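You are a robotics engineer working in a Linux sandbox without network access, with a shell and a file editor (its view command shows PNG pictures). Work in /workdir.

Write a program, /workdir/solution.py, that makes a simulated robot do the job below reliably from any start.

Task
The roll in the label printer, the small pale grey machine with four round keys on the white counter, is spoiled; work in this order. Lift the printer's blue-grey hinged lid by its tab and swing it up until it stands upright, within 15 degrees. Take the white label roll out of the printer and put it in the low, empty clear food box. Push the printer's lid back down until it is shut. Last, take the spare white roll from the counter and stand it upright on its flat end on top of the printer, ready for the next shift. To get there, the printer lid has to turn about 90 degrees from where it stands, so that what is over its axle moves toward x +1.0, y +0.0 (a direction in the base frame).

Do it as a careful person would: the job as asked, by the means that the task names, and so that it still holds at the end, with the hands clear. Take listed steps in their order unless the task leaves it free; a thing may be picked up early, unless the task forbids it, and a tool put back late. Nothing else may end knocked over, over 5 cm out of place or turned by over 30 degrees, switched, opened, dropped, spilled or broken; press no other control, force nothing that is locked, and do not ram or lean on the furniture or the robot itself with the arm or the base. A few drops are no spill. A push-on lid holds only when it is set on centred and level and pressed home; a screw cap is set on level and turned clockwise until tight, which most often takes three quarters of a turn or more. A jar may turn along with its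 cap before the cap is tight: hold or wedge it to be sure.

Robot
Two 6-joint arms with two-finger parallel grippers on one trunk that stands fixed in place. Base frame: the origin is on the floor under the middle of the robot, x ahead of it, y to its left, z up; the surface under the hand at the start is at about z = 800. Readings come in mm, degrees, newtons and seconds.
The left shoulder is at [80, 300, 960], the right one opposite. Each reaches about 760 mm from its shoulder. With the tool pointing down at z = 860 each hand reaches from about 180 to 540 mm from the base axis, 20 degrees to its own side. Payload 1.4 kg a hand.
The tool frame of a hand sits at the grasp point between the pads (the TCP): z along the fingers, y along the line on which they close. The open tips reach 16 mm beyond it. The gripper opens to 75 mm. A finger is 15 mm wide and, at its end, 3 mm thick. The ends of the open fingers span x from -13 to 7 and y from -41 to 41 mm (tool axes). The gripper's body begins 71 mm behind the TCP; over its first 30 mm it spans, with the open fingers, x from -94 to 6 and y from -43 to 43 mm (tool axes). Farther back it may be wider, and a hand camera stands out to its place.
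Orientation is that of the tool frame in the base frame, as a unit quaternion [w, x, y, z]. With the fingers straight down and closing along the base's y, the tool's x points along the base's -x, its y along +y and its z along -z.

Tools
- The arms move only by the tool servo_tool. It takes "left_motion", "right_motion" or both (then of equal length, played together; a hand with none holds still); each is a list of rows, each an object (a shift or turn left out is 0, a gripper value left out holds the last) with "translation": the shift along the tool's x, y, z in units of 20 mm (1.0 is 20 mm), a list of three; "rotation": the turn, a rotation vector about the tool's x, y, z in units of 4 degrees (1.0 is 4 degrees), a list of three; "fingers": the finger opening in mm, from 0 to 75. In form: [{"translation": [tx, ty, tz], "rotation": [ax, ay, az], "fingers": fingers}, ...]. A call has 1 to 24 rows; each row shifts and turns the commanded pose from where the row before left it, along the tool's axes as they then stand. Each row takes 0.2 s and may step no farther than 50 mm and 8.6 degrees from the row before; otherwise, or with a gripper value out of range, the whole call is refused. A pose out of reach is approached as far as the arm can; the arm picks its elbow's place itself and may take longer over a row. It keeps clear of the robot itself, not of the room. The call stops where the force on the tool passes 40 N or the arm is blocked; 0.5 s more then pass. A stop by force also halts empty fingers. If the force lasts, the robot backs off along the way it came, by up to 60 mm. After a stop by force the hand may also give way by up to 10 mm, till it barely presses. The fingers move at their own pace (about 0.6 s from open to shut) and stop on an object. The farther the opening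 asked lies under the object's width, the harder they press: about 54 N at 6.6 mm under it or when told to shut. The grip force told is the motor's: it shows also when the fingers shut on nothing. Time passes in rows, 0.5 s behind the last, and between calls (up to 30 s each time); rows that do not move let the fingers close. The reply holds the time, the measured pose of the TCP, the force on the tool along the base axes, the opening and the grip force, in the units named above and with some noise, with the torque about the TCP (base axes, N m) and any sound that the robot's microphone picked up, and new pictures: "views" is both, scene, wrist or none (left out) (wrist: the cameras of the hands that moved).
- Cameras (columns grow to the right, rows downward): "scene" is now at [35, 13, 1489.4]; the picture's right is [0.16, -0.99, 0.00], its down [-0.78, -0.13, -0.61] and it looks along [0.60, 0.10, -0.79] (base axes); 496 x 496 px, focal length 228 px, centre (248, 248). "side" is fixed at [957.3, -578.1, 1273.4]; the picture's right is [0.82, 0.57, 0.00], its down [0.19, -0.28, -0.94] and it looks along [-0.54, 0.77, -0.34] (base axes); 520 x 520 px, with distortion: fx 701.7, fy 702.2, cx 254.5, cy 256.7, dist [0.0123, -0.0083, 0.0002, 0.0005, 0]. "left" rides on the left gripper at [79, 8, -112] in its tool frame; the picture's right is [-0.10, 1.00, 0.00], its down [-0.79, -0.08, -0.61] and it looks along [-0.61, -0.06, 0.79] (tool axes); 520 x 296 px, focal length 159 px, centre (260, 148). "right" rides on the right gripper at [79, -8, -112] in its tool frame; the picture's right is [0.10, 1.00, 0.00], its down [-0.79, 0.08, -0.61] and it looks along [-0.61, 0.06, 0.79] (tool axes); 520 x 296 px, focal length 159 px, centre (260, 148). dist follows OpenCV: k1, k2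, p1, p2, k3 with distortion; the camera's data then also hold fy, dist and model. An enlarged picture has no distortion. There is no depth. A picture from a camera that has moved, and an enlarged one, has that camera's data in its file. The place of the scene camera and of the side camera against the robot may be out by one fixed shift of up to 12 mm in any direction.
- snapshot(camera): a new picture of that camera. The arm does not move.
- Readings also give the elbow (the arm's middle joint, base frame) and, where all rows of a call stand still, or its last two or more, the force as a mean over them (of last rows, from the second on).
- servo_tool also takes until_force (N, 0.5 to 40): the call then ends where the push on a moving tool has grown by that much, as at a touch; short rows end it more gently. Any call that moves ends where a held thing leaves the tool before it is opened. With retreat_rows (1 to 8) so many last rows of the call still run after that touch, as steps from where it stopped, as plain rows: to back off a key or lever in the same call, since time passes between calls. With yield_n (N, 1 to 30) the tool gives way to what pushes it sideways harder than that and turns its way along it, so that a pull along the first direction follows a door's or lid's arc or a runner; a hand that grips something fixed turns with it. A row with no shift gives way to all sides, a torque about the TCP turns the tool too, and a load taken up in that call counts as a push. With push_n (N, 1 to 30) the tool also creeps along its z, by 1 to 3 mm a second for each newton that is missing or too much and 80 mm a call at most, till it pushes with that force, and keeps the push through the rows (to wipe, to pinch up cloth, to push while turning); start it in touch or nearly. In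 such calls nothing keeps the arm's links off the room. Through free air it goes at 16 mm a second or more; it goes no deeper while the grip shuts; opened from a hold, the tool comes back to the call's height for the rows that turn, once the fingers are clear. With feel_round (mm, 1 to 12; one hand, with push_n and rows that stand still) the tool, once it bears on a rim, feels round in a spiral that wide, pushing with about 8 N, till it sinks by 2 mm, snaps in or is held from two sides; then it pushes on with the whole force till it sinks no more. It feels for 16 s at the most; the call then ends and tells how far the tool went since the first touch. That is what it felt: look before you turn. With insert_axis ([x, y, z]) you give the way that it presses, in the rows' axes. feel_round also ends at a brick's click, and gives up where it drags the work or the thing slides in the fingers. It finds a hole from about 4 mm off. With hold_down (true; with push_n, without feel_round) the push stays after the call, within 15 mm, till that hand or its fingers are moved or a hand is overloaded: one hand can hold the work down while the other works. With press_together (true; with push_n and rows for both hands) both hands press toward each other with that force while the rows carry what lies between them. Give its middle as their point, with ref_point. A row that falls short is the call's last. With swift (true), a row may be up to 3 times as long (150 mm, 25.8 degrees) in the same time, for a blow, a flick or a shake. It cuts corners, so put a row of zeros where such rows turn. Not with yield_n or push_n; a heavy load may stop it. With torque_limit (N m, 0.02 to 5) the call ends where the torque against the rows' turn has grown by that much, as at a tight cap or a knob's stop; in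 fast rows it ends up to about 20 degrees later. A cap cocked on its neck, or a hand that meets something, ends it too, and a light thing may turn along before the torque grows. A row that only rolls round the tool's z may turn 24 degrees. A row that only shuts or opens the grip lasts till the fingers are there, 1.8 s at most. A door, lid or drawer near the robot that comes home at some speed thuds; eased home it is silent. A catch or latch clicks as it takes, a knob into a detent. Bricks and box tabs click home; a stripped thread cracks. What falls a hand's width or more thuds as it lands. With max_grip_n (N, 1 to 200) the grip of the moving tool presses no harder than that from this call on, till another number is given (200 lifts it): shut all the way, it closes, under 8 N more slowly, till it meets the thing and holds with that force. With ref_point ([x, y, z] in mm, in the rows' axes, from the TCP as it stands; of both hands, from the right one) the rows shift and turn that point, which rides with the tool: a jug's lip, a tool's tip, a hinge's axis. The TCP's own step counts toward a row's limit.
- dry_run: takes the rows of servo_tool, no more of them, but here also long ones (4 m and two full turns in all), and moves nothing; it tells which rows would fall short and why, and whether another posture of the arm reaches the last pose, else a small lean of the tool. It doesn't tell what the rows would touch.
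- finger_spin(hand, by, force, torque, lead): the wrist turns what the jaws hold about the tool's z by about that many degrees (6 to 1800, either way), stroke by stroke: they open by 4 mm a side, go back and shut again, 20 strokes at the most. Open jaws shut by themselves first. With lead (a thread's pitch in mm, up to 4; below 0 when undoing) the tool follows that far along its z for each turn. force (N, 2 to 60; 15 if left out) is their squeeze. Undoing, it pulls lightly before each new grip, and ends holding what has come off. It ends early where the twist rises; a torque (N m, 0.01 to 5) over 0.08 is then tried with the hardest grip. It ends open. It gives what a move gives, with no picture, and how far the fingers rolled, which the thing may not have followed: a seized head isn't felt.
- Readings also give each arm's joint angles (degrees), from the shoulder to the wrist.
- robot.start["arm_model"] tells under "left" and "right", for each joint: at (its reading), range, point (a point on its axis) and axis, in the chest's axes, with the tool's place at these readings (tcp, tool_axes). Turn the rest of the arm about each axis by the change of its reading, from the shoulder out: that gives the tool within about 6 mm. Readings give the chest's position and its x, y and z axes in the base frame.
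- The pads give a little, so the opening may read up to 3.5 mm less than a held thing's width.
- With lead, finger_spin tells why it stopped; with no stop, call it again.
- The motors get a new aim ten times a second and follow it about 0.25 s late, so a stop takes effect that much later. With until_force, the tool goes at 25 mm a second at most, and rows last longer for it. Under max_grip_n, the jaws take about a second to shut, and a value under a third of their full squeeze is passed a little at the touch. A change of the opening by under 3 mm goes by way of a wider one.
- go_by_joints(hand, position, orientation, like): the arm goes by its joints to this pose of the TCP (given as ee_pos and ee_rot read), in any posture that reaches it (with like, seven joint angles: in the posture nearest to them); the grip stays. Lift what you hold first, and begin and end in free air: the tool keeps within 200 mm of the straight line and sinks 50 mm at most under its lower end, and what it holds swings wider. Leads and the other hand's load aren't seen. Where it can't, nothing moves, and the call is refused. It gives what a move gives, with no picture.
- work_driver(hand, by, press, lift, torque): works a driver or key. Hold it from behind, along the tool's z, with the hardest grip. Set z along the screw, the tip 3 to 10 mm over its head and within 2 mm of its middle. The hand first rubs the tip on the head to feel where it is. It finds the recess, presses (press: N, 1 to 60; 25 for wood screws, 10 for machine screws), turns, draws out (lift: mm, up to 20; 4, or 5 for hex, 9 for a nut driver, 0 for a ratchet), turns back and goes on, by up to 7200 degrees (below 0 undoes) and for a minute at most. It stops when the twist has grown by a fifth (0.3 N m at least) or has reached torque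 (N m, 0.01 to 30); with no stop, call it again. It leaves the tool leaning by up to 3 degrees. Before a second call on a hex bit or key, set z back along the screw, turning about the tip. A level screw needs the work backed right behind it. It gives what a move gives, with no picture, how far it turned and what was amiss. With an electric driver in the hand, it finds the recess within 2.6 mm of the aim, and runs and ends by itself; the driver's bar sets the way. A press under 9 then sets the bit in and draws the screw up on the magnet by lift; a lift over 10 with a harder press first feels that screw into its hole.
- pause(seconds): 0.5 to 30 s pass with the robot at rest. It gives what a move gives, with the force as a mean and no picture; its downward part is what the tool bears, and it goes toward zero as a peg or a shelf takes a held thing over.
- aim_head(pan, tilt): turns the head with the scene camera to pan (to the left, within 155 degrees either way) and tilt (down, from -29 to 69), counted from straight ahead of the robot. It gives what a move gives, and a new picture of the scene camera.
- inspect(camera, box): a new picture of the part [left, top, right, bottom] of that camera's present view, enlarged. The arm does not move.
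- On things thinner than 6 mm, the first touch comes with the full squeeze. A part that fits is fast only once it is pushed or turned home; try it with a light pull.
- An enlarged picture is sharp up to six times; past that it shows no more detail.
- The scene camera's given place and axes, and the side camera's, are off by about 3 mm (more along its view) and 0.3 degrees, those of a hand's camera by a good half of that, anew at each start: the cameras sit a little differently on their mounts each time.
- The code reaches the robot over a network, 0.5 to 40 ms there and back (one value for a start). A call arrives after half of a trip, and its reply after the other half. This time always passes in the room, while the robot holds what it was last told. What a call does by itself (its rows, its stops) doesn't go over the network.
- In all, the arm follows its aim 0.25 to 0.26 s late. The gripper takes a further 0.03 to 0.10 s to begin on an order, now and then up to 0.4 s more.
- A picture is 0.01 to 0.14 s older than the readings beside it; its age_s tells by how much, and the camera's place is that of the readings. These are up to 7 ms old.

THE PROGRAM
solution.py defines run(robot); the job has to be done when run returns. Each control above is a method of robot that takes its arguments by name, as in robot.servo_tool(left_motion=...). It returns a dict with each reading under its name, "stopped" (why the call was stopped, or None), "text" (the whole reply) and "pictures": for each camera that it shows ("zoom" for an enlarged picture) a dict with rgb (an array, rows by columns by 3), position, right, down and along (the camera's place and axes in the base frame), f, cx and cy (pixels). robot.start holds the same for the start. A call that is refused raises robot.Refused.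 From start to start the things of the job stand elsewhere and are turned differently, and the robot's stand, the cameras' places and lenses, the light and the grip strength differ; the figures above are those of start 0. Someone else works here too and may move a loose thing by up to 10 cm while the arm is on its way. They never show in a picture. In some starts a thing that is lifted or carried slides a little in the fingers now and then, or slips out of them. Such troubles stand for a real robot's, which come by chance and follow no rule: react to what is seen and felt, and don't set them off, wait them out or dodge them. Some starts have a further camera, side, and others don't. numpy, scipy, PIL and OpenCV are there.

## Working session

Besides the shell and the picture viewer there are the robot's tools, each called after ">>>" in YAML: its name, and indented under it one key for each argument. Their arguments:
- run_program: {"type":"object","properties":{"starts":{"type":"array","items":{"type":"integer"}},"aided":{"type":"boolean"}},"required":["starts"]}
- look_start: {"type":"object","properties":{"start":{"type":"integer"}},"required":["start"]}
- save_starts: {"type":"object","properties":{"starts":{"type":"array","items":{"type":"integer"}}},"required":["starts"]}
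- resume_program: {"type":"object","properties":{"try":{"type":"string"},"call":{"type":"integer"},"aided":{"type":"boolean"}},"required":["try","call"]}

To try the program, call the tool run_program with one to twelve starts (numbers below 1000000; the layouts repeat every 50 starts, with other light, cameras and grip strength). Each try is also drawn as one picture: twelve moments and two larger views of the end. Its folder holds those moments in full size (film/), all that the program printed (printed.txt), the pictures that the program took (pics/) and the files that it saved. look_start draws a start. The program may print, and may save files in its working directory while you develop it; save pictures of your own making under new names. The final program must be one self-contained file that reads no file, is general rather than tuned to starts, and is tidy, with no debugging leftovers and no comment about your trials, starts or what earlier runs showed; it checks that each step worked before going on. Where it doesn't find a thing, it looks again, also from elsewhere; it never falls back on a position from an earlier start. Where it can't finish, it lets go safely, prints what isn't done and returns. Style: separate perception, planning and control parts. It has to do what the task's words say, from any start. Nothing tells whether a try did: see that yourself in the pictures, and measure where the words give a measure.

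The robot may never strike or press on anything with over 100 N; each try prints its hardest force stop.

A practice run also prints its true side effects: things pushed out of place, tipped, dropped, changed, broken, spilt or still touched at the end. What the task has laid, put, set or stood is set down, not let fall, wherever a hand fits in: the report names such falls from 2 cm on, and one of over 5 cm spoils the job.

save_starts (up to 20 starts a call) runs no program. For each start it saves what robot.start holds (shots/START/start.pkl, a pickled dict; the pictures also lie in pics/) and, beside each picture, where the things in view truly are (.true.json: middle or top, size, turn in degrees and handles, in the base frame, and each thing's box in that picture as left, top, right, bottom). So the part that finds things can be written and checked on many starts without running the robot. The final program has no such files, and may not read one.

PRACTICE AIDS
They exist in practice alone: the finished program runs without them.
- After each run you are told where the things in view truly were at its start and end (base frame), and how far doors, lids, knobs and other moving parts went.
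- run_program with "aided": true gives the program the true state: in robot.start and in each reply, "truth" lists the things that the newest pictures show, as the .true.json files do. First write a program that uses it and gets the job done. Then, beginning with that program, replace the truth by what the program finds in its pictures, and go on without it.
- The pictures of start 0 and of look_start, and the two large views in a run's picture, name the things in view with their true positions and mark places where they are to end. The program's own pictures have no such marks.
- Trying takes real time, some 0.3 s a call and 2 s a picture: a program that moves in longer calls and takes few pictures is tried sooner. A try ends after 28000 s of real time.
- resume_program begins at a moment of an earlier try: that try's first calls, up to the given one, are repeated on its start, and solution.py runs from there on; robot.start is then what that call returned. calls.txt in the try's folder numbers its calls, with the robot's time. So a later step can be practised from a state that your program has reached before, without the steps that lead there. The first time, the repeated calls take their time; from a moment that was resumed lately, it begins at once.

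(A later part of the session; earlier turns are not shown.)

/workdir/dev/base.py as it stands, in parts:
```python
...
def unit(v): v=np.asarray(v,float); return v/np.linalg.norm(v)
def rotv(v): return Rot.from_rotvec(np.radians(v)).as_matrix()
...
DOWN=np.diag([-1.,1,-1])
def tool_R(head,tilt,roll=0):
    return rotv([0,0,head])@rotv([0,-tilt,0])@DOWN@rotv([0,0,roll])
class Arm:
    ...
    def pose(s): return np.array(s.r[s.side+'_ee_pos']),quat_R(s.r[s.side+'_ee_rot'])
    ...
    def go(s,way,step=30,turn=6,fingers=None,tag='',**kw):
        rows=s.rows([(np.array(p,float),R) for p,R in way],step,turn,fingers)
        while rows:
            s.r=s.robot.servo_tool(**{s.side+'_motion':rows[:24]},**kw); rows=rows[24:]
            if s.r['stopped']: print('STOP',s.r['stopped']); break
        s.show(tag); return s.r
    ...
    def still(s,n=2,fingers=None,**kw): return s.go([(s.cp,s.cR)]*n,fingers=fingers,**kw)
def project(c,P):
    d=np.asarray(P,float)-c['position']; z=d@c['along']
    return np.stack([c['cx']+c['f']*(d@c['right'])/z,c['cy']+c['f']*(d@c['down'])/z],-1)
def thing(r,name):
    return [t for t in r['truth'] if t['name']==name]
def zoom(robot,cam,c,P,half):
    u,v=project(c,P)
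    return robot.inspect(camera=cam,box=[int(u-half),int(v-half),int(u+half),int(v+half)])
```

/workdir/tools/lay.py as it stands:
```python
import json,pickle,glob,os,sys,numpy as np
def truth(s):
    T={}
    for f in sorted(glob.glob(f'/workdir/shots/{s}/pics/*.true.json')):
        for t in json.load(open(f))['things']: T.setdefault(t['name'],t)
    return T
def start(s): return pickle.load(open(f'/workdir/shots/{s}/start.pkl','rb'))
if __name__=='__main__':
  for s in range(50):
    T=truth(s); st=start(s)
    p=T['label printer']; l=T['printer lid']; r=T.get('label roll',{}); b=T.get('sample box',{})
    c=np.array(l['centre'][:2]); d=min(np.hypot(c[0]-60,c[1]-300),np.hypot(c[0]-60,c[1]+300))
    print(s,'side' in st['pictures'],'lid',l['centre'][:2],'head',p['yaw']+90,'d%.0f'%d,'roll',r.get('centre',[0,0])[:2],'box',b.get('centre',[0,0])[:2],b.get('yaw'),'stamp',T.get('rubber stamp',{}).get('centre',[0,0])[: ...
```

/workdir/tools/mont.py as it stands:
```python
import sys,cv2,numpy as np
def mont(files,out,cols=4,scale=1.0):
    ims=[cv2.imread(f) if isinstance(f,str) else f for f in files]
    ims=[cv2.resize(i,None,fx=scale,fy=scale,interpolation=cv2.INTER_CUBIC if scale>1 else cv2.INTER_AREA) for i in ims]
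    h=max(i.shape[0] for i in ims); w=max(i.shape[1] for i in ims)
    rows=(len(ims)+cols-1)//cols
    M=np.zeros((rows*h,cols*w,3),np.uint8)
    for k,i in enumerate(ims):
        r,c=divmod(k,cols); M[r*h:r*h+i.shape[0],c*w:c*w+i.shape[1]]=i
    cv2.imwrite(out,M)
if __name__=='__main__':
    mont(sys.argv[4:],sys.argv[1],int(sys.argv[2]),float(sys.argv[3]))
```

View /workdir/view/a.png

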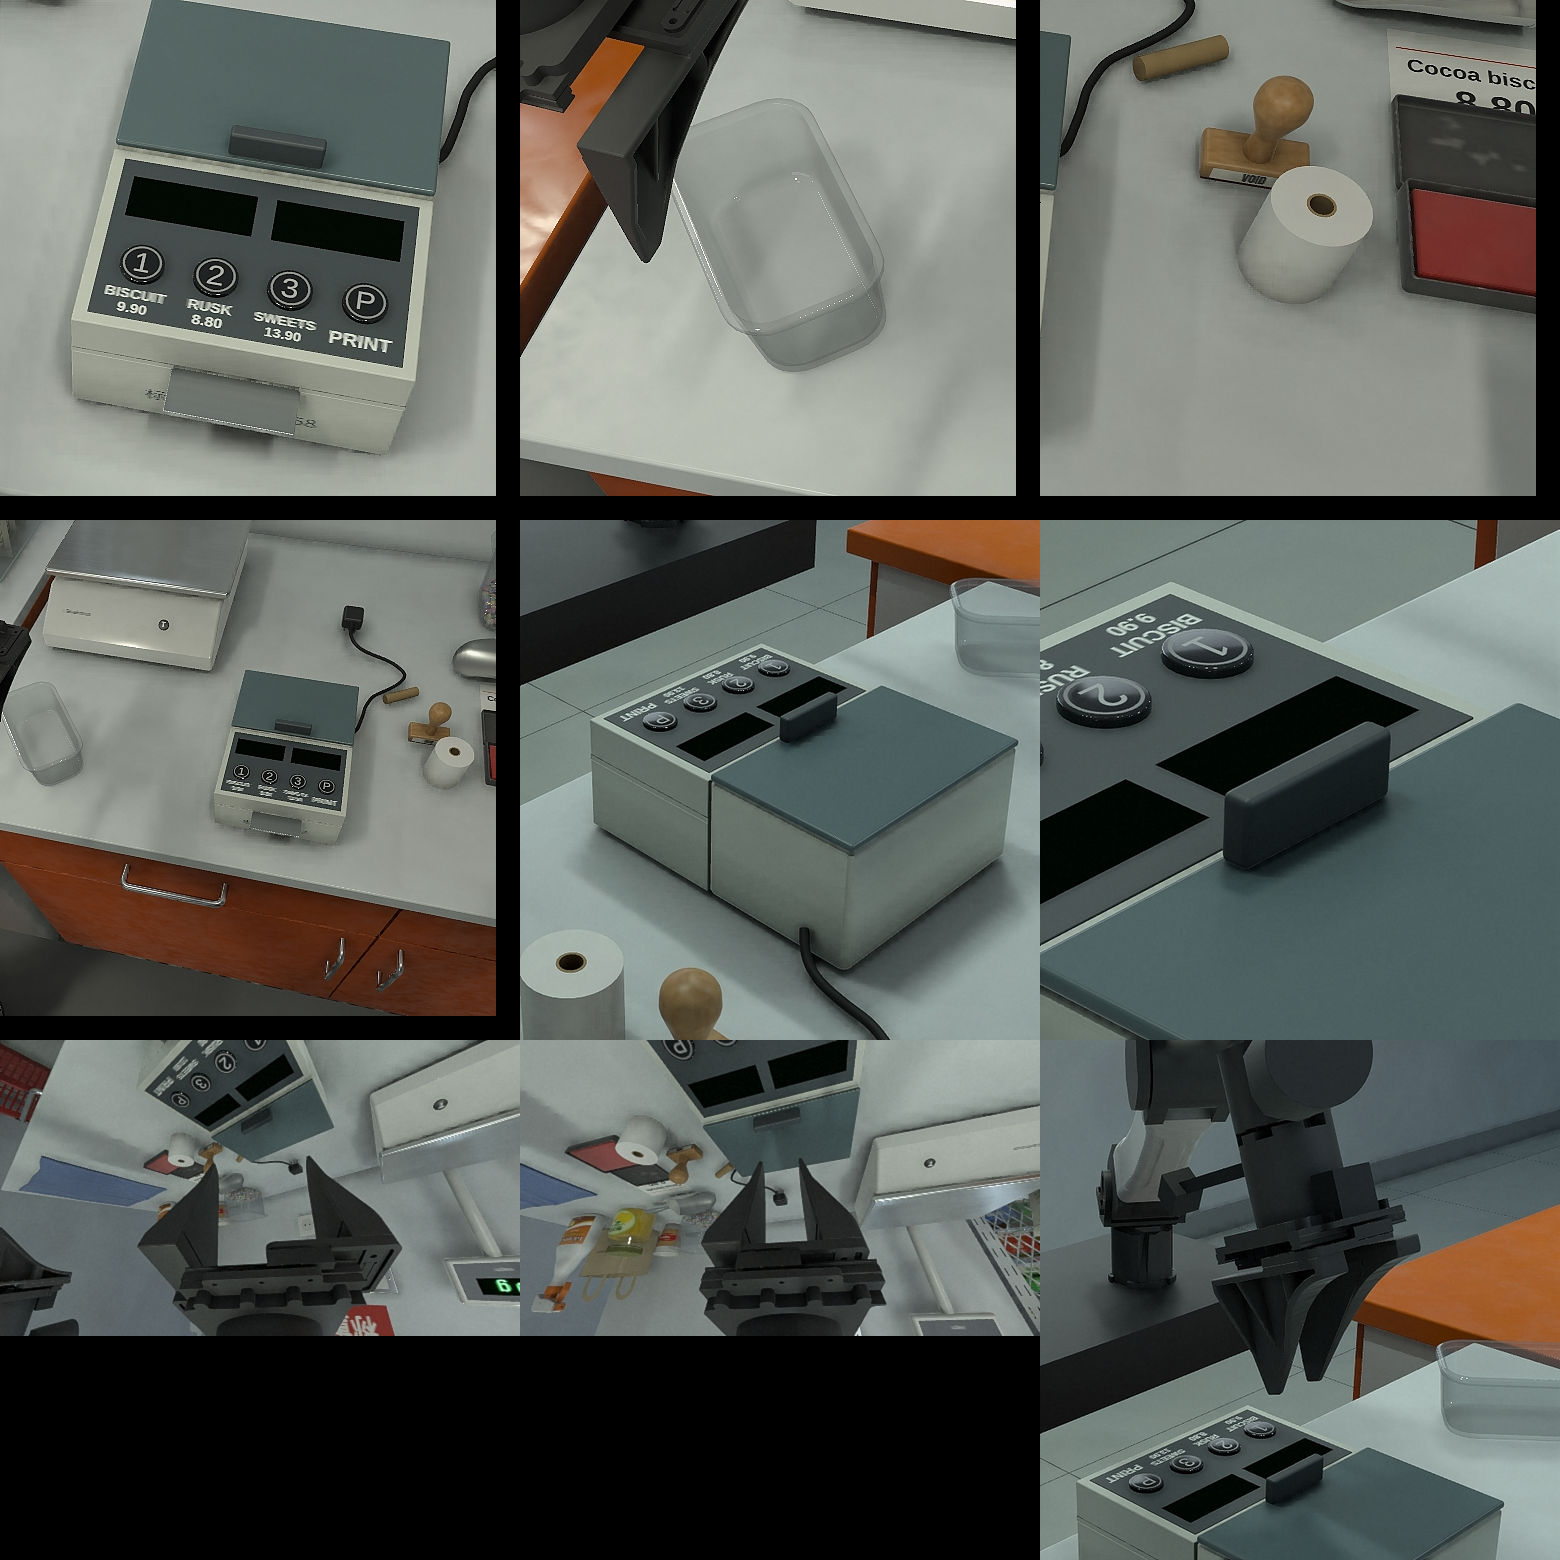

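```bash
cd /workdir; cat > dev/kin.py <<'E'
UP_ARM,FORE=264.0,252.2
LIM=np.array([[-148,173],[-88,118],[2,175],[-88,88],[2,178],[-118,118]],float)
def fk_model(m,q):
    R=np.eye(3); t=np.zeros(3)
    for at,pt,ax,v in zip(m['at'],m['point'],m['axis'],q):
        Rj=rotv(np.array(ax)*(v-at)); pt=np.array(pt)
        t=t+R@(pt-Rj@pt); R=R@Rj
    return R@np.array(m['tcp'])+t+[0,0,960], R@np.array(m['tool_axes']).T
def ik(side,p,R):
    """returns q (..,6), reach margin mm"""
    sg=1 if side=='left' else -1
    x,z=R[...,:,0],R[...,:,2]
    W=p-166.4*z-44.0*x-np.array([60,300*sg,960])
    az=np.arctan2(W[...,1],W[...,0]); rad=np.stack([np.cos(az),np.sin(az),0*az],-1); n=np.stack([-np.sin(az),np.cos(az),0*az],-1)
    zr=(z*rad).sum(-1); zn=(z*n).sum(-1)
    pitch=np.arctan2(zr,z[...,2])%(2*np.pi)
    pitch=np.where(pitch>1.75*np.pi,pitch-2*np.pi,pitch)
    r=np.hypot(W[...,0],W[...,1])-20-74*np.sin(pitch); h=W[...,2]-74*np.cos(pitch)
    D=np.hypot(r,h)
    e=np.arccos(np.clip((D**2-UP_ARM**2-FORE**2)/(2*UP_ARM*FORE),-1,1))
    q2=np.arctan2(r,h)-np.arctan2(FORE*np.sin(e),UP_ARM+FORE*np.cos(e))
    q3=e+np.radians(13.76)
    q4=pitch-q2-q3
    a6=np.cos(pitch)[...,None]*rad-np.sin(pitch)[...,None]*np.array([0,0,1.])
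    y0=np.cross(z,a6)
    roll=np.arctan2((x*y0).sum(-1),(x*a6).sum(-1))
    q=np.degrees(np.stack([-sg*az,q2,q3,q4,np.pi/2+sg*np.arcsin(zn),-sg*roll],-1))
    return q,UP_ARM+FORE-D
def margin(side,p,R):
    q,m=ik(side,p,R)
    return np.minimum(m,np.minimum(q-LIM[:,0],LIM[:,1]-q).min(-1))
E
cat > /tmp/t.py <<'E'
import sys; sys.path.insert(0,'/workdir/tools')
exec(open('/workdir/dev/base.py').read()); exec(open('/workdir/dev/kin.py').read())
from lay import *
st=start(4); rng=np.random.default_rng(0)
for side in ('left','right'):
  for i in range(4):
    q=[rng.uniform(-60,60),rng.uniform(0,70),0,rng.uniform(20,120),rng.uniform(-60,80),rng.uniform(40,140),rng.uniform(-110,110)]
    p,R=fk_model(st['arm_model'][side],q); print(np.delete(q,2),ik(side,p,R)[0]-np.delete(q,2))
for s in range(50):
    T=truth(s); l=T['printer lid']; h=T['label printer']['yaw']+90
    out=[]
    for P in (np.array(l['handles'][0]),np.array(l['centre'][:2]+[845.]),np.array(l['pivot'])+[0,0,104]):
      for side in ('left','right'):
        az=np.degrees(np.arctan2(P[1]-(300 if side=='left' else -300),P[0]-60))
        for roll in (0,90):
          ts=[t for t in range(0,100,2) if margin(side,P,tool_R(az,t,roll))>4]
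          out.append(ts[0] if ts else 99)
    print(s,int(h),'tab',out[:4],'roll',out[4:8],'up',out[8:])
E
python3 /tmp/t.py
```

```text
[ 16.4  18.9  24.1 -57.7 121.3  90.8] [-0.  -0.1  0.1 -0.1 -0.   0. ]
[  12.8   51.1   74.4   70.9  121.6 -109.4] [ 0.  0. -0.  0. -0.  0.]
[ 42.9   2.4  93.  -35.4 126.3   9.1] [ 0. -0.  0. -0.  0. -0.]
[-24.   29.6  22.8 -42.6 107.1  32.4] [-0.  -0.1  0.2 -0.1 -0.   0. ]
[ 13.8  26.9 119.7  77.3 108.6  33.1] [ 0.  0. -0.  0. -0.  0.]
[ 22.6  27.2  33.5  41.   92.5 -41.7] [ 0.  -0.1  0.1 -0.1 -0.  -0. ]
[ -1.7  62.3 113.4  -9.9  97.2 -39.2] [ 0. -0.  0. -0. -0. -0.]
[11.3 23.7 59.2 64.6 62.7 27.1] [-0. -0. -0.  0. -0. -0.]
0 0 tab [20, 10, 36, 28] roll [26, 16, 42, 32] up [50, 40, 64, 56]
1 -76 tab [36, 26, 32, 22] roll [40, 32, 26, 16] up [62, 54, 38, 28]
2 23 tab [24, 14, 18, 6] roll [26, 16, 24, 14] up [46, 36, 48, 38]
3 1 tab [20, 10, 18, 8] roll [24, 14, 24, 14] up [48, 38, 48, 38]
4 0 tab [16, 6, 22, 12] roll [22, 12, 26, 16] up [44, 34, 48, 40]
5 18 tab [24, 14, 24, 14] roll [26, 16, 30, 20] up [48, 38, 54, 44]
6 -30 tab [40, 30, 36, 26] roll [48, 38, 38, 30] up [74, 64, 58, 48]
7 73 tab [14, 4, 10, 2] roll [6, 0, 14, 4] up [18, 10, 38, 28]
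8 7 tab [14, 4, 18, 8] roll [18, 8, 22, 12] up [40, 30, 46, 36]
9 3 tab [2, 0, 18, 8] roll [6, 0, 22, 12] up [32, 22, 46, 36]
10 9 tab [46, 36, 18, 8] roll [50, 40, 24, 14] up [72, 62, 48, 40]
11 0 tab [26, 16, 30, 20] roll [32, 22, 36, 26] up [54, 44, 58, 50]
12 -9 tab [12, 2, 2, 0] roll [16, 6, 4, 0] up [40, 30, 30, 20]
13 -22 tab [46, 36, 50, 42] roll [54, 46, 56, 48] up [84, 76, 78, 70]
14 1 tab [28, 18, 30, 20] roll [34, 24, 34, 24] up [56, 48, 58, 48]
15 -2 tab [36, 26, 36, 26] roll [42, 32, 40, 32] up [66, 56, 64, 56]
16 -14 tab [14, 4, 4, 0] roll [20, 10, 6, 0] up [44, 34, 30, 20]
17 -4 tab [44, 34, 34, 24] roll [52, 42, 38, 30] up [76, 68, 62, 54]
18 -6 tab [18, 8, 24, 14] roll [24, 14, 28, 18] up [48, 38, 50, 40]
19 -51 tab [30, 20, 20, 10] roll [38, 28, 20, 10] up [62, 52, 36, 26]
20 -11 tab [14, 4, 6, 0] roll [18, 8, 10, 0] up [44, 34, 34, 24]
21 5 tab [18, 8, 24, 14] roll [22, 12, 30, 20] up [46, 36, 54, 44]
22 28 tab [18, 8, 46, 36] roll [20, 10, 54, 44] up [42, 32, 82, 74]
23 -29 tab [26, 16, 24, 14] roll [34, 24, 24, 14] up [58, 48, 44, 34]
24 56 tab [6, 0, 24, 14] roll [2, 0, 30, 20] up [22, 12, 54, 44]
25 -3 tab [24, 14, 28, 18] roll [30, 20, 34, 24] up [54, 44, 56, 46]
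26 -18 tab [20, 10, 30, 20] roll [26, 16, 32, 22] up [50, 40, 52, 44]
27 23 tab [24, 14, 40, 30] roll [26, 16, 48, 38] up [48, 38, 74, 66]
28 23 tab [16, 6, 46, 38] roll [20, 10, 56, 46] up [42, 32, 84, 76]
29 -50 tab [6, 0, 32, 22] roll [10, 0, 28, 18] up [36, 26, 42, 32]
30 21 tab [26, 16, 24, 14] roll [28, 18, 30, 20] up [48, 40, 56, 46]
31 -36 tab [30, 20, 26, 16] roll [36, 26, 28, 18] up [60, 52, 46, 36]
32 73 tab [22, 12, 40, 30] roll [18, 8, 46, 36] up [32, 22, 70, 60]
33 -17 tab [46, 36, 34, 24] roll [54, 44, 38, 28] up [82, 74, 60, 52]
34 38 tab [12, 4, 8, 0] roll [10, 0, 14, 4] up [30, 20, 40, 30]
35 -13 tab [12, 4, 6, 0] roll [16, 6, 10, 0] up [42, 32, 32, 22]
36 73 tab [36, 26, 0, 0] roll [28, 18, 0, 0] up [34, 24, 26, 16]
37 3 tab [16, 6, 28, 18] roll [20, 10, 34, 24] up [44, 34, 56, 46]
38 -17 tab [14, 4, 22, 12] roll [20, 10, 24, 14] up [46, 36, 44, 34]
39 14 tab [16, 6, 26, 16] roll [20, 10, 32, 22] up [42, 32, 56, 46]
40 0 tab [22, 12, 16, 6] roll [28, 18, 20, 10] up [50, 40, 44, 34]
41 -8 tab [28, 18, 18, 8] roll [32, 24, 22, 12] up [56, 46, 44, 34]
42 -28 tab [22, 10, 18, 8] roll [28, 18, 20, 10] up [52, 42, 40, 30]
43 15 tab [28, 18, 24, 14] roll [32, 22, 30, 20] up [52, 42, 54, 44]
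44 -53 tab [26, 16, 8, 0] roll [32, 22, 6, 0] up [58, 48, 24, 16]
45 -14 tab [26, 16, 36, 26] roll [32, 22, 40, 30] up [56, 46, 60, 52]
46 3 tab [2, 0, 14, 4] roll [4, 0, 18, 8] up [30, 20, 42, 32]
47 -3 tab [40, 32, 44, 34] roll [48, 38, 50, 40] up [74, 64, 76, 66]
48 13 tab [0, 0, 24, 14] roll [2, 0, 28, 18] up [28, 18, 52, 42]
49 -75 tab [10, 2, 20, 10] roll [14, 4, 12, 2] up [38, 28, 24, 14]
```

```bash
cd /workdir; cat > dev/e2.py <<'E'
def run(robot):
    s=robot.start
    L=Arm(robot,'left'); R=Arm(robot,'right')
    c=s['pictures']['side']; out=[]
    P=np.array([430,120,960.])
    v=unit(P+[0,0,60]-c['position'])
    z=unit(np.array([0,0,-1.])-v*(-v[2]))
    def shot(tag):
        L.still(); p,Rm=L.pose()
        r=zoom(robot,'side',c,p-Rm[:,2]*90-Rm[:,0]*20,115); out.append((tag,p,Rm,r['pictures']['zoom']))
        r=zoom(robot,'side',c,p-Rm[:,2]*40-Rm[:,0]*20,60); out.append((tag,p,Rm,r['pictures']['zoom']))
    Ry=np.stack([np.cross(v,z),v,z],1)
    print(ik('left',P,Ry))
    L.go([([397,300,960],DOWN),(P,Ry)]); shot('y75')
    L.still(4,fingers=0); shot('y0')
    for a in (-90,90):
        Rx=Ry@rotv([0,0,a]); print(ik('left',P,Rx))
        if margin('left',P,Rx)>0: break
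    L.go([(P,Rx)]); shot('x0')
    L.still(4,fingers=75); shot('x75')
    pickle.dump(out,open('grip.pkl','wb'))
E
cat dev/base.py dev/kin.py dev/e2.py > solution.py
```

```text
(no output)
```

>>> run_program:
  starts: [0]

```text
start 0: the program ran to its end; ended at 15 s after 16 calls; force stops 0; side effects: none; picture: runs/005_start0/film.png
truly, at the start (base frame, mm): printer lid middle [592.0, 70.0, 889.0], turned to -0.0 degrees (shut 0.0, open 105.0); sample box middle [601.0, 271.0, 830.0], turned 99.0 degrees; label roll middle [570.0, -72.0, 829.0], turned 114.0 degrees; label printer middle [527.0, 70.0, 842.0], turned -90.0 degrees; biscuit price key middle [468.0, 126.0, 887.0], slid to -0.0 (shut 0.0, open 2.0); rusk price key middle [468.0, 89.0, 887.0], slid to -0.0 (shut 0.0, open 2.0); ink pad middle [650.0, -280.0, 808.0], turned -90.0 degrees; sweets price key middle [468.0, 51.0, 887.0], slid to -0.0 (shut 0.0, open 2.0); print key middle [468.0, 14.0, 887.0], slid to -0.0 (shut 0.0, open 2.0); rubber stamp middle [650.0, -140.0, 839.0], turned -90.0 degrees; left counter drawer middle [570.0, 210.0, 645.0], slid to 0.0 (shut 0.0, open 380.0); right counter drawer middle [570.0, -470.0, 645.0], slid to 0.0 (shut 0.0, open 380.0); shop scale tare button middle [746.0, 310.0, 864.0], slid to -0.0 (shut 0.0, open 2.0); old price card middle [747.0, -290.0, 800.0], turned -90.0 degrees; microfibre cloth middle [571.0, -631.0, 803.0], its own corners [[405.0, -461.0, 803.0], [403.0, -785.0, 804.0], [726.0, -793.0, 803.0], [728.0, -470.0, 805.0]], 100% lying open; empty roll core middle [725.0, -95.0, 808.0], turned -150.0 degrees
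truly, at the end (base frame, mm): printer lid middle [592.0, 70.0, 889.0], turned to -0.0 degrees (shut 0.0, open 105.0); sample box middle [601.0, 271.0, 830.0], turned 99.0 degrees; label roll middle [570.0, -72.0, 829.0], turned 114.0 degrees; label printer middle [527.0, 70.0, 842.0], turned -90.0 degrees; biscuit price key middle [468.0, 126.0, 887.0], slid to -0.0 (shut 0.0, open 2.0); rusk price key middle [468.0, 89.0, 887.0], slid to -0.0 (shut 0.0, open 2.0); sweets price key middle [468.0, 51.0, 887.0], slid to -0.0 (shut 0.0, open 2.0); print key middle [468.0, 14.0, 887.0], slid to -0.0 (shut 0.0, open 2.0); ink pad middle [650.0, -280.0, 808.0], turned -90.0 degrees; rubber stamp middle [650.0, -140.0, 839.0], turned -90.0 degrees; right counter drawer middle [570.0, -470.0, 645.0], slid to 0.0 (shut 0.0, open 380.0); left counter drawer middle [570.0, 210.0, 645.0], slid to 0.0 (shut 0.0, open 380.0); old price card middle [747.0, -290.0, 800.0], turned -90.0 degrees; shop scale tare button middle [746.0, 310.0, 864.0], slid to -0.0 (shut 0.0, open 2.0); microfibre cloth middle [571.0, -631.0, 803.0], its own corners [[405.0, -461.0, 803.0], [403.0, -785.0, 804.0], [726.0, -793.0, 803.0], [728.0, -470.0, 805.0]], 100% lying open; label printer cord middle [744.0, -49.0, 812.0]
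truly, parts that move: printer lid turns from 0 (shut) to 105 (open) degrees: -0 at the start, -0 to -0 on the way, -0 at the end; biscuit price key slides from 0 (shut) to 2 (open) mm: -0 at the start, -0 to -0 on the way, -0 at the end; rusk price key slides from 0 (shut) to 2 (open) mm: -0 at the start, -0 to -0 on the way, -0 at the end; sweets price key slides from 0 (shut) to 2 (open) mm: -0 at the start, -0 to -0 on the way, -0 at the end; print key slides from 0 (shut) to 2 (open) mm: -0 at the start, -0 to -0 on the way, -0 at the end; left counter drawer slides from 0 (shut) to 380 (open) mm: 0 at the start, 0 to 0 on the way, 0 at the end; right counter drawer slides from 0 (shut) to 380 (open) mm: 0 at the start, 0 to 0 on the way, 0 at the end; shop scale tare button slides from 0 (shut) to 2 (open) mm: -0 at the start, -0 to -0 on the way, -0 at the end
(array([17.2, 23.6, 82.4, 60.7, 80.6, 55.3]), np.float64(89.78068829177607))
 left t 2.7 cmd [430. 120. 960.] got [430.  122.6 955.8] err [ 0.   2.6 -4.2] [ 0.6  0.4 -0.2] F [8.5, -1.3, 1.3] T [0.12, 0.06, -0.09] w 75.0 0.0 q [17.0, 24.0, 0.0, 82.6, 60.7, 81.1, 54.9]
 left t 3.6 cmd [430. 120. 960.] got [430.1 122.7 955.6] err [ 0.1  2.7 -4.4] [ 0.6  0.4 -0.2] F [4.4, -1.0, 1.7] T [0.05, 0.02, -0.05] w 75.0 0.0 q [17.0, 24.1, 0.0, 82.6, 60.7, 81.1, 54.9]
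 left t 5.8 cmd [430. 120. 960.] got [430.2 122.2 956. ] err [ 0.2  2.2 -4. ] [ 0.3  0.4 -0.3] F [3.9, -0.7, 1.2] T [0.04, 0.04, -0.01] w 0.0 41.3 q [17.0, 24.0, 0.0, 82.7, 60.6, 80.8, 54.9]
 left t 6.7 cmd [430. 120. 960.] got [430.2 122.2 956. ] err [ 0.2  2.2 -4. ] [ 0.3  0.4 -0.3] F [3.8, -1.5, 1.0] T [0.02, 0.02, 0.0] w 0.0 41.4 q [17.0, 24.0, 0.0, 82.7, 60.6, 80.8, 54.9]
(array([ 19.1,  10.6, 102.3,  53.6,  81.1, 147.2]), np.float64(146.3283913525234))
(array([ 25.7,  26.4,  75.7,  63.4,  82.7, -26.3]), np.float64(73.61968105708212))
 left t 10.5 cmd [430. 120. 960.] got [430.1 119.5 956. ] err [ 0.1 -0.5 -4. ] [0.2 0.6 0.3] F [7.9, -2.7, 2.0] T [-0.03, 0.06, 0.06] w 0.0 41.8 q [25.7, 27.1, 0.0, 75.5, 63.5, 82.7, -26.0]
 left t 11.5 cmd [430. 120. 960.] got [430.  119.4 955.9] err [ 0.  -0.6 -4.1] [0.2 0.6 0.3] F [4.4, -2.4, 0.5] T [-0.01, 0.01, 0.0] w 0.0 41.4 q [25.7, 27.1, 0.0, 75.5, 63.5, 82.7, -25.9]
 left t 14.1 cmd [430. 120. 960.] got [430.2 119.8 955.6] err [ 0.2 -0.2 -4.4] [0.1 0.7 0.4] F [0.1, 0.3, -0.4] T [0.03, -0.02, -0.03] w 75.0 0.0 q [25.6, 27.2, 0.0, 75.5, 63.5, 82.6, -25.9]
 left t 15.0 cmd [430. 120. 960.] got [430.2 119.8 955.6] err [ 0.2 -0.2 -4.4] [0.1 0.7 0.4] F [0.3, 0.0, 0.1] T [0.02, 0.03, 0.03] w 75.0 0.1 q [25.6, 27.2, 0.0, 75.5, 63.5, 82.6, -25.9]
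```

```bash
cd /workdir; cat > /tmp/t.py <<'E'
import sys; sys.path.insert(0,'/workdir/tools')
exec(open('/workdir/dev/base.py').read())
from mont import mont
D=pickle.load(open('/workdir/runs/005_start0/grip.pkl','rb'))
ims=[]
for i in (0,2,4,6):
    tag,p,R,c=D[i]
    k=2.4; a=np.arange(-140,120,1/k) if tag[0]=='y' else np.arange(-130,130,1/k); b=np.arange(-230,40,1/k)
    A,B=np.meshgrid(a,b)
    ax=R[:,0] if tag[0]=='y' else R[:,1]; off=0 if tag[0]=='y' else -30*R[:,0]
    uv=project(c,p+off+A[...,None]*ax+B[...,None]*R[:,2]).astype(np.float32)
    im=cv2.remap(c['rgb'],uv[...,0]-.5,uv[...,1]-.5,cv2.INTER_CUBIC)
    im=(255*(im/255.)**0.55).astype(np.uint8)[...,::-1].copy()
    for x in range(-140,130,20):
        u=int((x-a[0])*k); cv2.line(im,(u,0),(u,999),(0,255,255) if x==0 else (255,200,100),1); cv2.putText(im,str(x),(u+1,12),0,.4,(0,0,255))
    for y in range(-220,40,20):
        v=int((y-b[0])*k); cv2.line(im,(0,v),(999,v),(0,255,255) if y==0 else (255,200,100),1); cv2.putText(im,str(y),(1,v-2),0,.4,(0,0,255))
    ims.append(im)
mont(ims,'/workdir/view/a.png',2)
E
python3 /tmp/t.py
```

```text
(no output)
```

View /workdir/view/a.png

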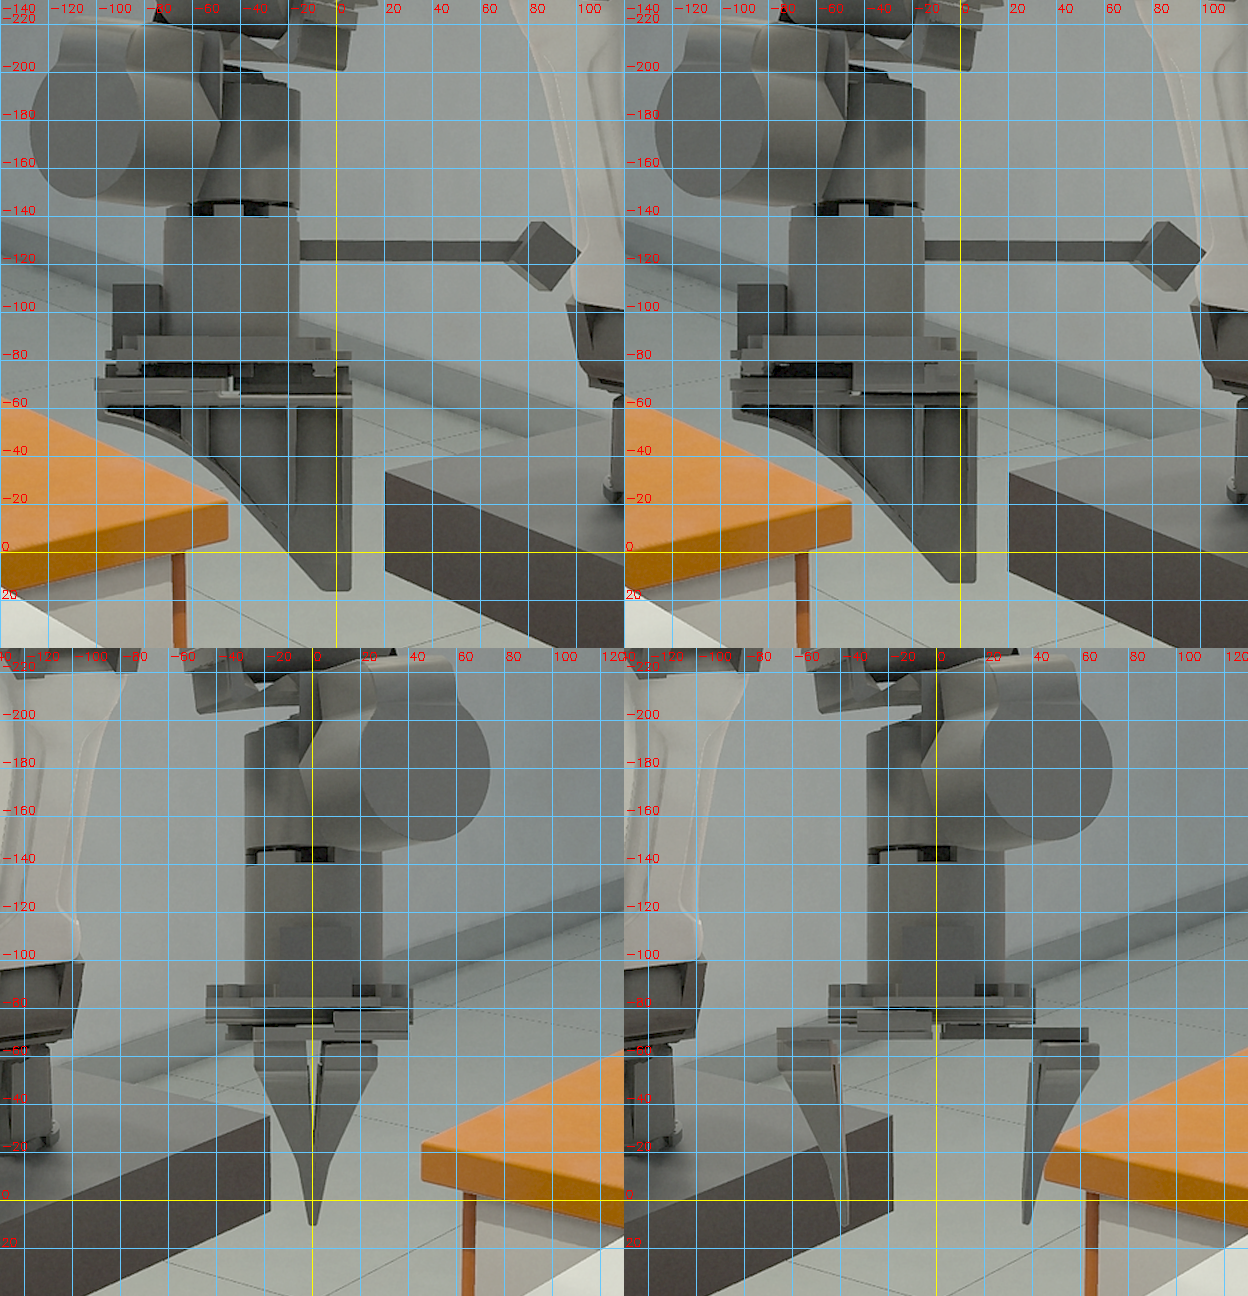

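```bash
cd /workdir; cat > dev/e3.py <<'E'
def run(robot):
    s=robot.start
    L=Arm(robot,'left'); R=Arm(robot,'right')
    lid=thing(s,'printer lid')[0]; piv=np.array(lid['pivot']); ax=unit(lid['axis']); tab=np.array(lid['handles'][0])
    head=thing(s,'label printer')[0]['yaw']+90
    cs=s['pictures']['side']; cc=s['pictures']['scene']
    def now():
        r=zoom(robot,'side',cs,piv+[-50,0,40],80); print('   lid',[t['now'] for t in thing(r,'printer lid')],[t['centre'] for t in thing(r,'label printer')])
    Rg=tool_R(head,30); tip=np.array([0,0,7.])
    def at(a): return piv+rotv(ax*a)@(tab+[0,0,2]-piv)-Rg@tip+[0,0,4]
    L.go([([397,300,980],DOWN),(at(0)+[0,0,50],Rg)],tag='above')
    L.go([(at(0),Rg)],step=10,tag='at'); now()
    robot.snapshot(camera='left')
    L.still(6,fingers=0,max_grip_n=15,tag='grip'); now()
    for a in (5,10,20,30,45):
        L.go([(at(a),Rg)],step=5,tag='a%d'%a); now()
    L.still(3,fingers=75,tag='open'); now()
    L.go([(at(45)-Rg[:,2]*60,Rg)],tag='back'); now()
    robot.pause(seconds=3); now()
    Rp=tool_R(head-20,50)
    def push(a): return piv+rotv(ax*a)@(unit(tab-piv-[0,0,13])*95)-Rp@np.array([0,0,14])+[0,0,4]
    L.go([(at(45)+[-110,0,0],Rp)],fingers=0); L.go([(push(25),Rp)],tag='under'); now()
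    for a in (45,60,75,88):
        L.go([(push(a),Rp)],step=5,tag='p%d'%a); now()
    L.go([(push(88)+[-60,0,0],Rp),([330,300,1000],tool_R(0,20))]); now()
    r=zoom(robot,'scene',cc,piv+[-50,0,0],42); print(r['truth'])
    zoom(robot,'scene',cc,piv+[-50,0,-30],28)
    L.go([(piv+[-130,0,130],tool_R(-20,30))],fingers=75); L.still(views='wrist')
    robot.inspect(camera='left',box=[150,0,370,125])
E
cat dev/base.py dev/kin.py dev/e3.py > solution.py
```

```text
(no output)
```

>>> run_program:
  starts: [9]
  aided: true

```text
start 9: the program ran to its end; ended at 36 s after 40 calls; force stops 0; side effects: none; picture: runs/006_start9/film.png
truly, at the start (base frame, mm): printer lid middle [491.0, 62.0, 889.0], turned to -0.0 degrees (shut 0.0, open 105.0); sample box middle [473.0, 274.0, 830.0], turned -49.0 degrees; label roll middle [472.0, -134.0, 829.0], turned -149.0 degrees; label printer middle [427.0, 58.0, 842.0], turned -87.0 degrees; ink pad middle [550.0, -280.0, 808.0], turned -90.0 degrees; biscuit price key middle [364.0, 111.0, 887.0], slid to -0.0 (shut 0.0, open 2.0); rusk price key middle [366.0, 74.0, 887.0], slid to -0.0 (shut 0.0, open 2.0); rubber stamp middle [550.0, -140.0, 839.0], turned -90.0 degrees; shop scale tare button middle [646.0, 310.0, 864.0], slid to -0.0 (shut 0.0, open 2.0); sweets price key middle [368.0, 36.0, 887.0], slid to -0.0 (shut 0.0, open 2.0); old price card middle [647.0, -290.0, 800.0], turned -90.0 degrees; left counter drawer middle [470.0, 210.0, 645.0], slid to 0.0 (shut 0.0, open 380.0); print key middle [370.0, -1.0, 887.0], slid to -0.0 (shut 0.0, open 2.0); right counter drawer middle [470.0, -470.0, 645.0], slid to 0.0 (shut 0.0, open 380.0); empty roll core middle [625.0, -95.0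, 808.0], turned -150.0 degrees; sweets scoop middle [720.0, -290.0, 821.0], turned -90.0 degrees
truly, at the end (base frame, mm): printer lid middle [491.0, 62.0, 889.0], turned to -0.0 degrees (shut 0.0, open 105.0); sample box middle [473.0, 274.0, 830.0], turned -49.0 degrees; label roll middle [472.0, -134.0, 829.0], turned -149.0 degrees; label printer middle [427.0, 58.0, 842.0], turned -87.0 degrees; rusk price key middle [366.0, 74.0, 887.0], slid to -0.0 (shut 0.0, open 2.0); sweets price key middle [368.0, 36.0, 887.0], slid to -0.0 (shut 0.0, open 2.0); biscuit price key middle [364.0, 111.0, 887.0], slid to -0.0 (shut 0.0, open 2.0); print key middle [370.0, -1.0, 887.0], slid to -0.0 (shut 0.0, open 2.0); ink pad middle [550.0, -280.0, 808.0], turned -90.0 degrees; rubber stamp middle [550.0, -140.0, 839.0], turned -90.0 degrees; old price card middle [647.0, -290.0, 800.0], turned -90.0 degrees; right counter drawer middle [470.0, -470.0, 645.0], slid to 0.0 (shut 0.0, open 380.0); empty roll core middle [625.0, -95.0, 808.0], turned -150.0 degrees; label printer cord middle [648.0, -50.0, 812.0]; sweets scoop middle [720.0, -290.0, 821.0], turned -90.0 degrees; microfibre cloth middle [471.0, -631.0, 803.0], its own corners [[305.0, -461.0, 803.0], [303.0, -785.0, 804.0], [626.0, -793.0, 803.0], [628.0, -470.0, 805.0]], 100% lying open
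truly, parts that move: printer lid turns from 0 (shut) to 105 (open) degrees: -0 at the start, -0 to 38.6 on the way, -0 at the end; biscuit price key slides from 0 (shut) to 2 (open) mm: -0 at the start, -0 to -0 on the way, -0 at the end; rusk price key slides from 0 (shut) to 2 (open) mm: -0 at the start, -0 to -0 on the way, -0 at the end; shop scale tare button slides from 0 (shut) to 2 (open) mm: -0 at the start, -0 to -0 on the way, -0 at the end; sweets price key slides from 0 (shut) to 2 (open) mm: -0 at the start, -0 to -0 on the way, -0 at the end; left counter drawer slides from 0 (shut) to 380 (open) mm: 0 at the start, 0 to 0 on the way, 0 at the end; print key slides from 0 (shut) to 2 (open) mm: -0 at the start, -0 to -0 on the way, -0 at the end; right counter drawer slides from 0 (shut) to 380 (open) mm: 0 at the start, 0 to 0 on the way, 0 at the end
: 0, 'foot_top_z': [800.0, 816.0]}, {'name': 'biscuit price key', 'centre': [364.0, 111.0, 887.0], 'handles': [[364.0, 111.0, 888.0]], 'moves': 'slides', 'axis': [0.0, 0.0, -1.0], 'now': -0.0, 'shut_open': [0.0, 2.0]}, {'name': 'rubber stamp', 'centre': [550.0, -140.0, 839.0], 'size': [62.0, 32.0, 78.0], 'yaw': -90.0, 'tilt': 0, 'foot_top_z': [800.0, 878.0], 'handles': [[550.0, -140.0, 861.0]]}, {'name': 'rusk price key', 'centre': [366.0, 74.0, 887.0], 'handles': [[366.0, 74.0, 888.0]], 'moves': 'slides', 'axis': [0.0, 0.0, -1.0], 'now': -0.0, 'shut_open': [0.0, 2.0]}, {'name': 'old price card', 'centre': [647.0, -290.0, 800.0], 'size': [127.0, 76.0, 0.0], 'yaw': -90.0, 'tilt': 0, 'foot_top_z': [800.0, 800.0]}, {'name': 'sweets price key', 'centre': [368.0, 36.0, 887.0], 'handles': [[368.0, 36.0, 888.0]], 'moves': 'slides', 'axis': [0.0, 0.0, -1.0], 'now': -0.0, 'shut_open': [0.0, 2.0]}, {'name': 'print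 key', 'centre': [370.0, -1.0, 887.0], 'handles': [[370.0, -1.0, 888.0]], 'moves': 'slides', 'axis': [0.0, 0.0, -1.0], 'now': -0.0, 'shut_open': [0.0, 2.0]}, {'name': 'right counter drawer', 'centre': [470.0, -470.0, 645.0], 'handles': [[257.0, -470.0, 680.0]], 'moves': 'slides', 'axis': [-1.0, 0.0, 0.0], 'now': 0.0, 'shut_open': [0.0, 380.0]}, {'name': 'empty roll core', 'centre': [625.0, -95.0, 808.0], 'size': [16.0, 16.0, 58.0], 'yaw': -150.0, 'tilt': 90, 'foot_top_z': [800.0, 816.0]}, {'name': 'sweets scoop', 'centre': [720.0, -290.0, 821.0], 'size': [219.0, 75.0, 41.0], 'yaw': -90.0, 'tilt': 0, 'foot_top_z': [800.0, 841.0], 'handles': [[721.0, -355.0, 825.0]]}, {'name': 'shop scale tare button', 'centre': [646.0, 310.0, 864.0], 'handles': [[646.0, 310.0, 866.0]], 'moves': 'slides', 'axis': [0.51, 0.0, -0.86], 'now': -0.0, 'shut_open': [0.0, 2.0]}, {'name': 'microfibre cloth', 'centre': [471.0, -631.0, 803.0], 'corners': [[626.0, -793.0, 803.0], [628.0, -470.0, 805.0], [305.0, -461.0, 803.0], [303.0, -785.0, 804.0]], 'top_z': 806.0, 'own_corners': [[305.0, -461.0, 803.0], [303.0, -785.0, 804.0], [626.0, -793.0, 803.0], [628.0, -470.0, 805.0]], 'lies_open': 1.0}]
 left t 35.3 cmd [ 420.   65. 1018.] got [ 418.7   65.9 1019. ] err [-1.3  0.9  1. ] [-0.3 -0.1 -0.1] F [2.5, -0.1, 1.2] T [0.04, 0.09, -0.09] w 74.5 0.1 q [34.6, 17.2, 0.0, 78.1, 55.3, 97.0, 12.7]
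 left t 36.2 cmd [ 420.   65. 1018.] got [ 418.7   65.9 1018.9] err [-1.3  0.9  0.9] [-0.3 -0.1 -0.1] F [-2.6, 1.6, -0.3] T [-0.06, 0.04, -0.05] w 74.5 0.0 q [34.6, 17.2, 0.0, 78.1, 55.3, 97.0, 12.7]
```

```bash
cd /workdir; cut -c1-200 runs/006_start9/printed.txt | sed 's/ q \[.*//' | head -45; ls runs/006_start9/pics/*zoom*.png | wc -l; python3 tools/mont.py view/a.png 4 0.7 $(ls runs/006_start9/pics/*zoom*.png | head -12)
```

```text
above left t 3.2 cmd [442.5  58.8 963.1] got [438.6  60.6 964.1] err [-3.9  1.8  1. ] [-0.   0.3 -0.3] F [-5.9, 6.3, -2.5] T [-0.07, 0.06, -0.09] w 75.0 0.2
at left t 4.7 cmd [442.5  58.8 913.1] got [442.3  57.9 918.7] err [-0.2 -0.9  5.6] [-0.5 -0.3 -0.3] F [-0.3, -0.1, 2.4] T [0.04, 0.06, 0.01] w 75.0 0.1
   lid [-0.0] [[427.0, 58.0, 842.0]]
grip left t 8.2 cmd [442.5  58.8 913.1] got [443.7  49.3 918.2] err [ 1.2 -9.5  5.1] [-2.6 -0.7 -0.6] F [0.1, -1.2, -0.6] T [-0.1, 0.05, -0.03] w 49.9 16.4
   lid [0.1] [[427.0, 58.0, 842.0]]
a5 left t 9.2 cmd [444.2  58.9 922.1] got [443.9  49.5 921.2] err [-0.3 -9.4 -0.9] [-2.5 -0.4 -0.6] F [-3.9, 3.0, -4.1] T [-0.35, 0.0, -0.06] w 49.9 16.5
   lid [1.5] [[427.0, 58.0, 842.0]]
a10 left t 10.1 cmd [446.7  59.1 930.9] got [445.2  49.5 926.9] err [-1.5 -9.6 -4. ] [-2.4  0.3 -0.6] F [-3.2, 2.4, -3.7] T [-0.38, 0.04, -0.07] w 49.9 16.2
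   lid [4.7] [[427.0, 58.0, 842.0]]
a20 left t 11.5 cmd [453.9  59.5 947.8] got [451.4  50.7 944.9] err [-2.5 -8.8 -2.9] [-2.5  0.5 -0.5] F [-3.9, 3.6, -3.5] T [-0.44, 0.06, -0.03] w 49.9 16.5
   lid [15.0] [[427.0, 58.0, 842.0]]
a30 left t 12.8 cmd [463.9  60.1 963.1] got [459.7  51.7 959.1] err [-4.2 -8.4 -4. ] [-2.3  1.  -0.4] F [-5.6, 2.9, -4.6] T [-0.46, 0.1, -0.08] w 49.9 16.9
   lid [23.9] [[427.0, 58.0, 842.0]]
a45 left t 14.6 cmd [483.5  61.3 982.3] got [478.   53.7 979.3] err [-5.5 -7.6 -3. ] [-2.1  1.1 -0.2] F [-4.7, 2.9, -4.1] T [-0.36, 0.07, 0.01] w 49.9 16.6
   lid [38.6] [[427.0, 58.0, 842.0]]
open left t 15.9 cmd [483.5  61.3 982.3] got [481.8  57.4 982. ] err [-1.7 -3.9 -0.3] [-0.8  0.1  0.2] F [-4.4, 2.6, -2.5] T [-0.1, -0.01, 0.04] w 74.9 0.0
   lid [-0.0] [[427.0, 58.0, 842.0]]
back left t 16.8 cmd [ 453.6   59.7 1034.3] got [ 454.9   60.6 1025.3] err [ 1.3  0.9 -9. ] [ 0.5  0.8 -0. ] F [-2.7, 1.5, -4.1] T [-0.08, -0.06, -0.03] w 74.9 0.0
   lid [-0.0] [[427.0, 58.0, 842.0]]
   lid [-0.0] [[427.0, 58.0, 842.0]]
 left t 22.0 cmd [373.5  61.3 982.3] got [376.   62.1 979.1] err [ 2.5  0.8 -3.2] [0.1 0.5 0.4] F [1.8, -0.6, -0.8] T [-0.02, 0.0, 0.04] w 51.1 0.1
under left t 23.4 cmd [453.8  63.2 941.1] got [450.6  64.4 942.7] err [-3.2  1.2  1.6] [0.1 0.1 0. ] F [-6.2, 3.2, -2.1] T [-0.02, -0.07, 0.11] w 30.2 0.0
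   lid [-0.0] [[427.0, 58.0, 842.0]]
p45 left t 25.4 cmd [472.7  64.3 968.2] got [471.1  64.3 968.3] err [-1.6 -0.   0.1] [-0.3 -0.4  0.4] F [-3.9, 1.1, -2.3] T [-0.1, -0.1, 0.1] w 1.0 0.0
   lid [-0.0] [[427.0, 58.0, 842.0]]
p60 left t 26.9 cmd [492.3  65.5 983.3] got [491.2  64.7 985. ] err [-1.1 -0.8  1.7] [-0.6 -0.8  0.4] F [-4.4, 2.3, -2.5] T [-0.08, -0.05, 0.05] w 1.0 0.1
   lid [-0.0] [[427.0, 58.0, 842.0]]
p75 left t 28.4 cmd [515.2  66.9 992.8] got [513.6  66.3 994.2] err [-1.6 -0.6  1.4] [-0.6 -0.7  0.3] F [-6.7, 2.9, -2.3] T [-0.05, -0.07, 0.07] w 1.0 0.1
   lid [-0.0] [[427.0, 58.0, 842.0]]
p88 left t 30.0 cmd [536.4  68.2 995.9] got [535.1  67.3 998.1] err [-1.3 -0.9  2.2] [-0.5 -0.7  0.4] F [-8.6, 4.2, -3.5] T [-0.08, -0.07, 0.09] w 1.0 0.1
   lid [-0.0] [[427.0, 58.0, 842.0]]
 left t 32.9 cmd [ 330.  300. 1000.] got [331.7 299.8 997.2] err [ 1.7 -0.2 -2.8] [ 0.3 -0.1  0.4] F [1.7, -0.3, 0.4] T [0.01, -0.01, 0.06] w 1.0 0.2
   lid [-0.0] [[427.0, 58.0, 842.0]]
[{'name': 'printer lid', 'centre': [491.0, 62.0, 889.0], 'handles': [[446.0, 59.0, 901.0]], 'moves': 'turns', 'axis': [-0.06, 1.0, 0.0], 'pivot': [550.0, 65.0, 888.0], 'now': -0.0, 'shut_open': [0.0, 
 left t 35.3 cmd [ 420.   65. 1018.] got [ 418.7   65.9 1019. ] err [-1.3  0.9  1. ] [-0.3 -0.1 -0.1] F [2.5, -0.1, 1.2] T [0.04, 0.09, -0.09] w 74.5 0.1
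 left t 36.2 cmd [ 420.   65. 1018.] got [ 418.7   65.9 1018.9] err [-1.3  0.9  0.9] [-0.3 -0.1 -0.1] F [-2.6, 1.6, -0.3] T [-0.06, 0.04, -0.05] w 74.5 0.0
19
```

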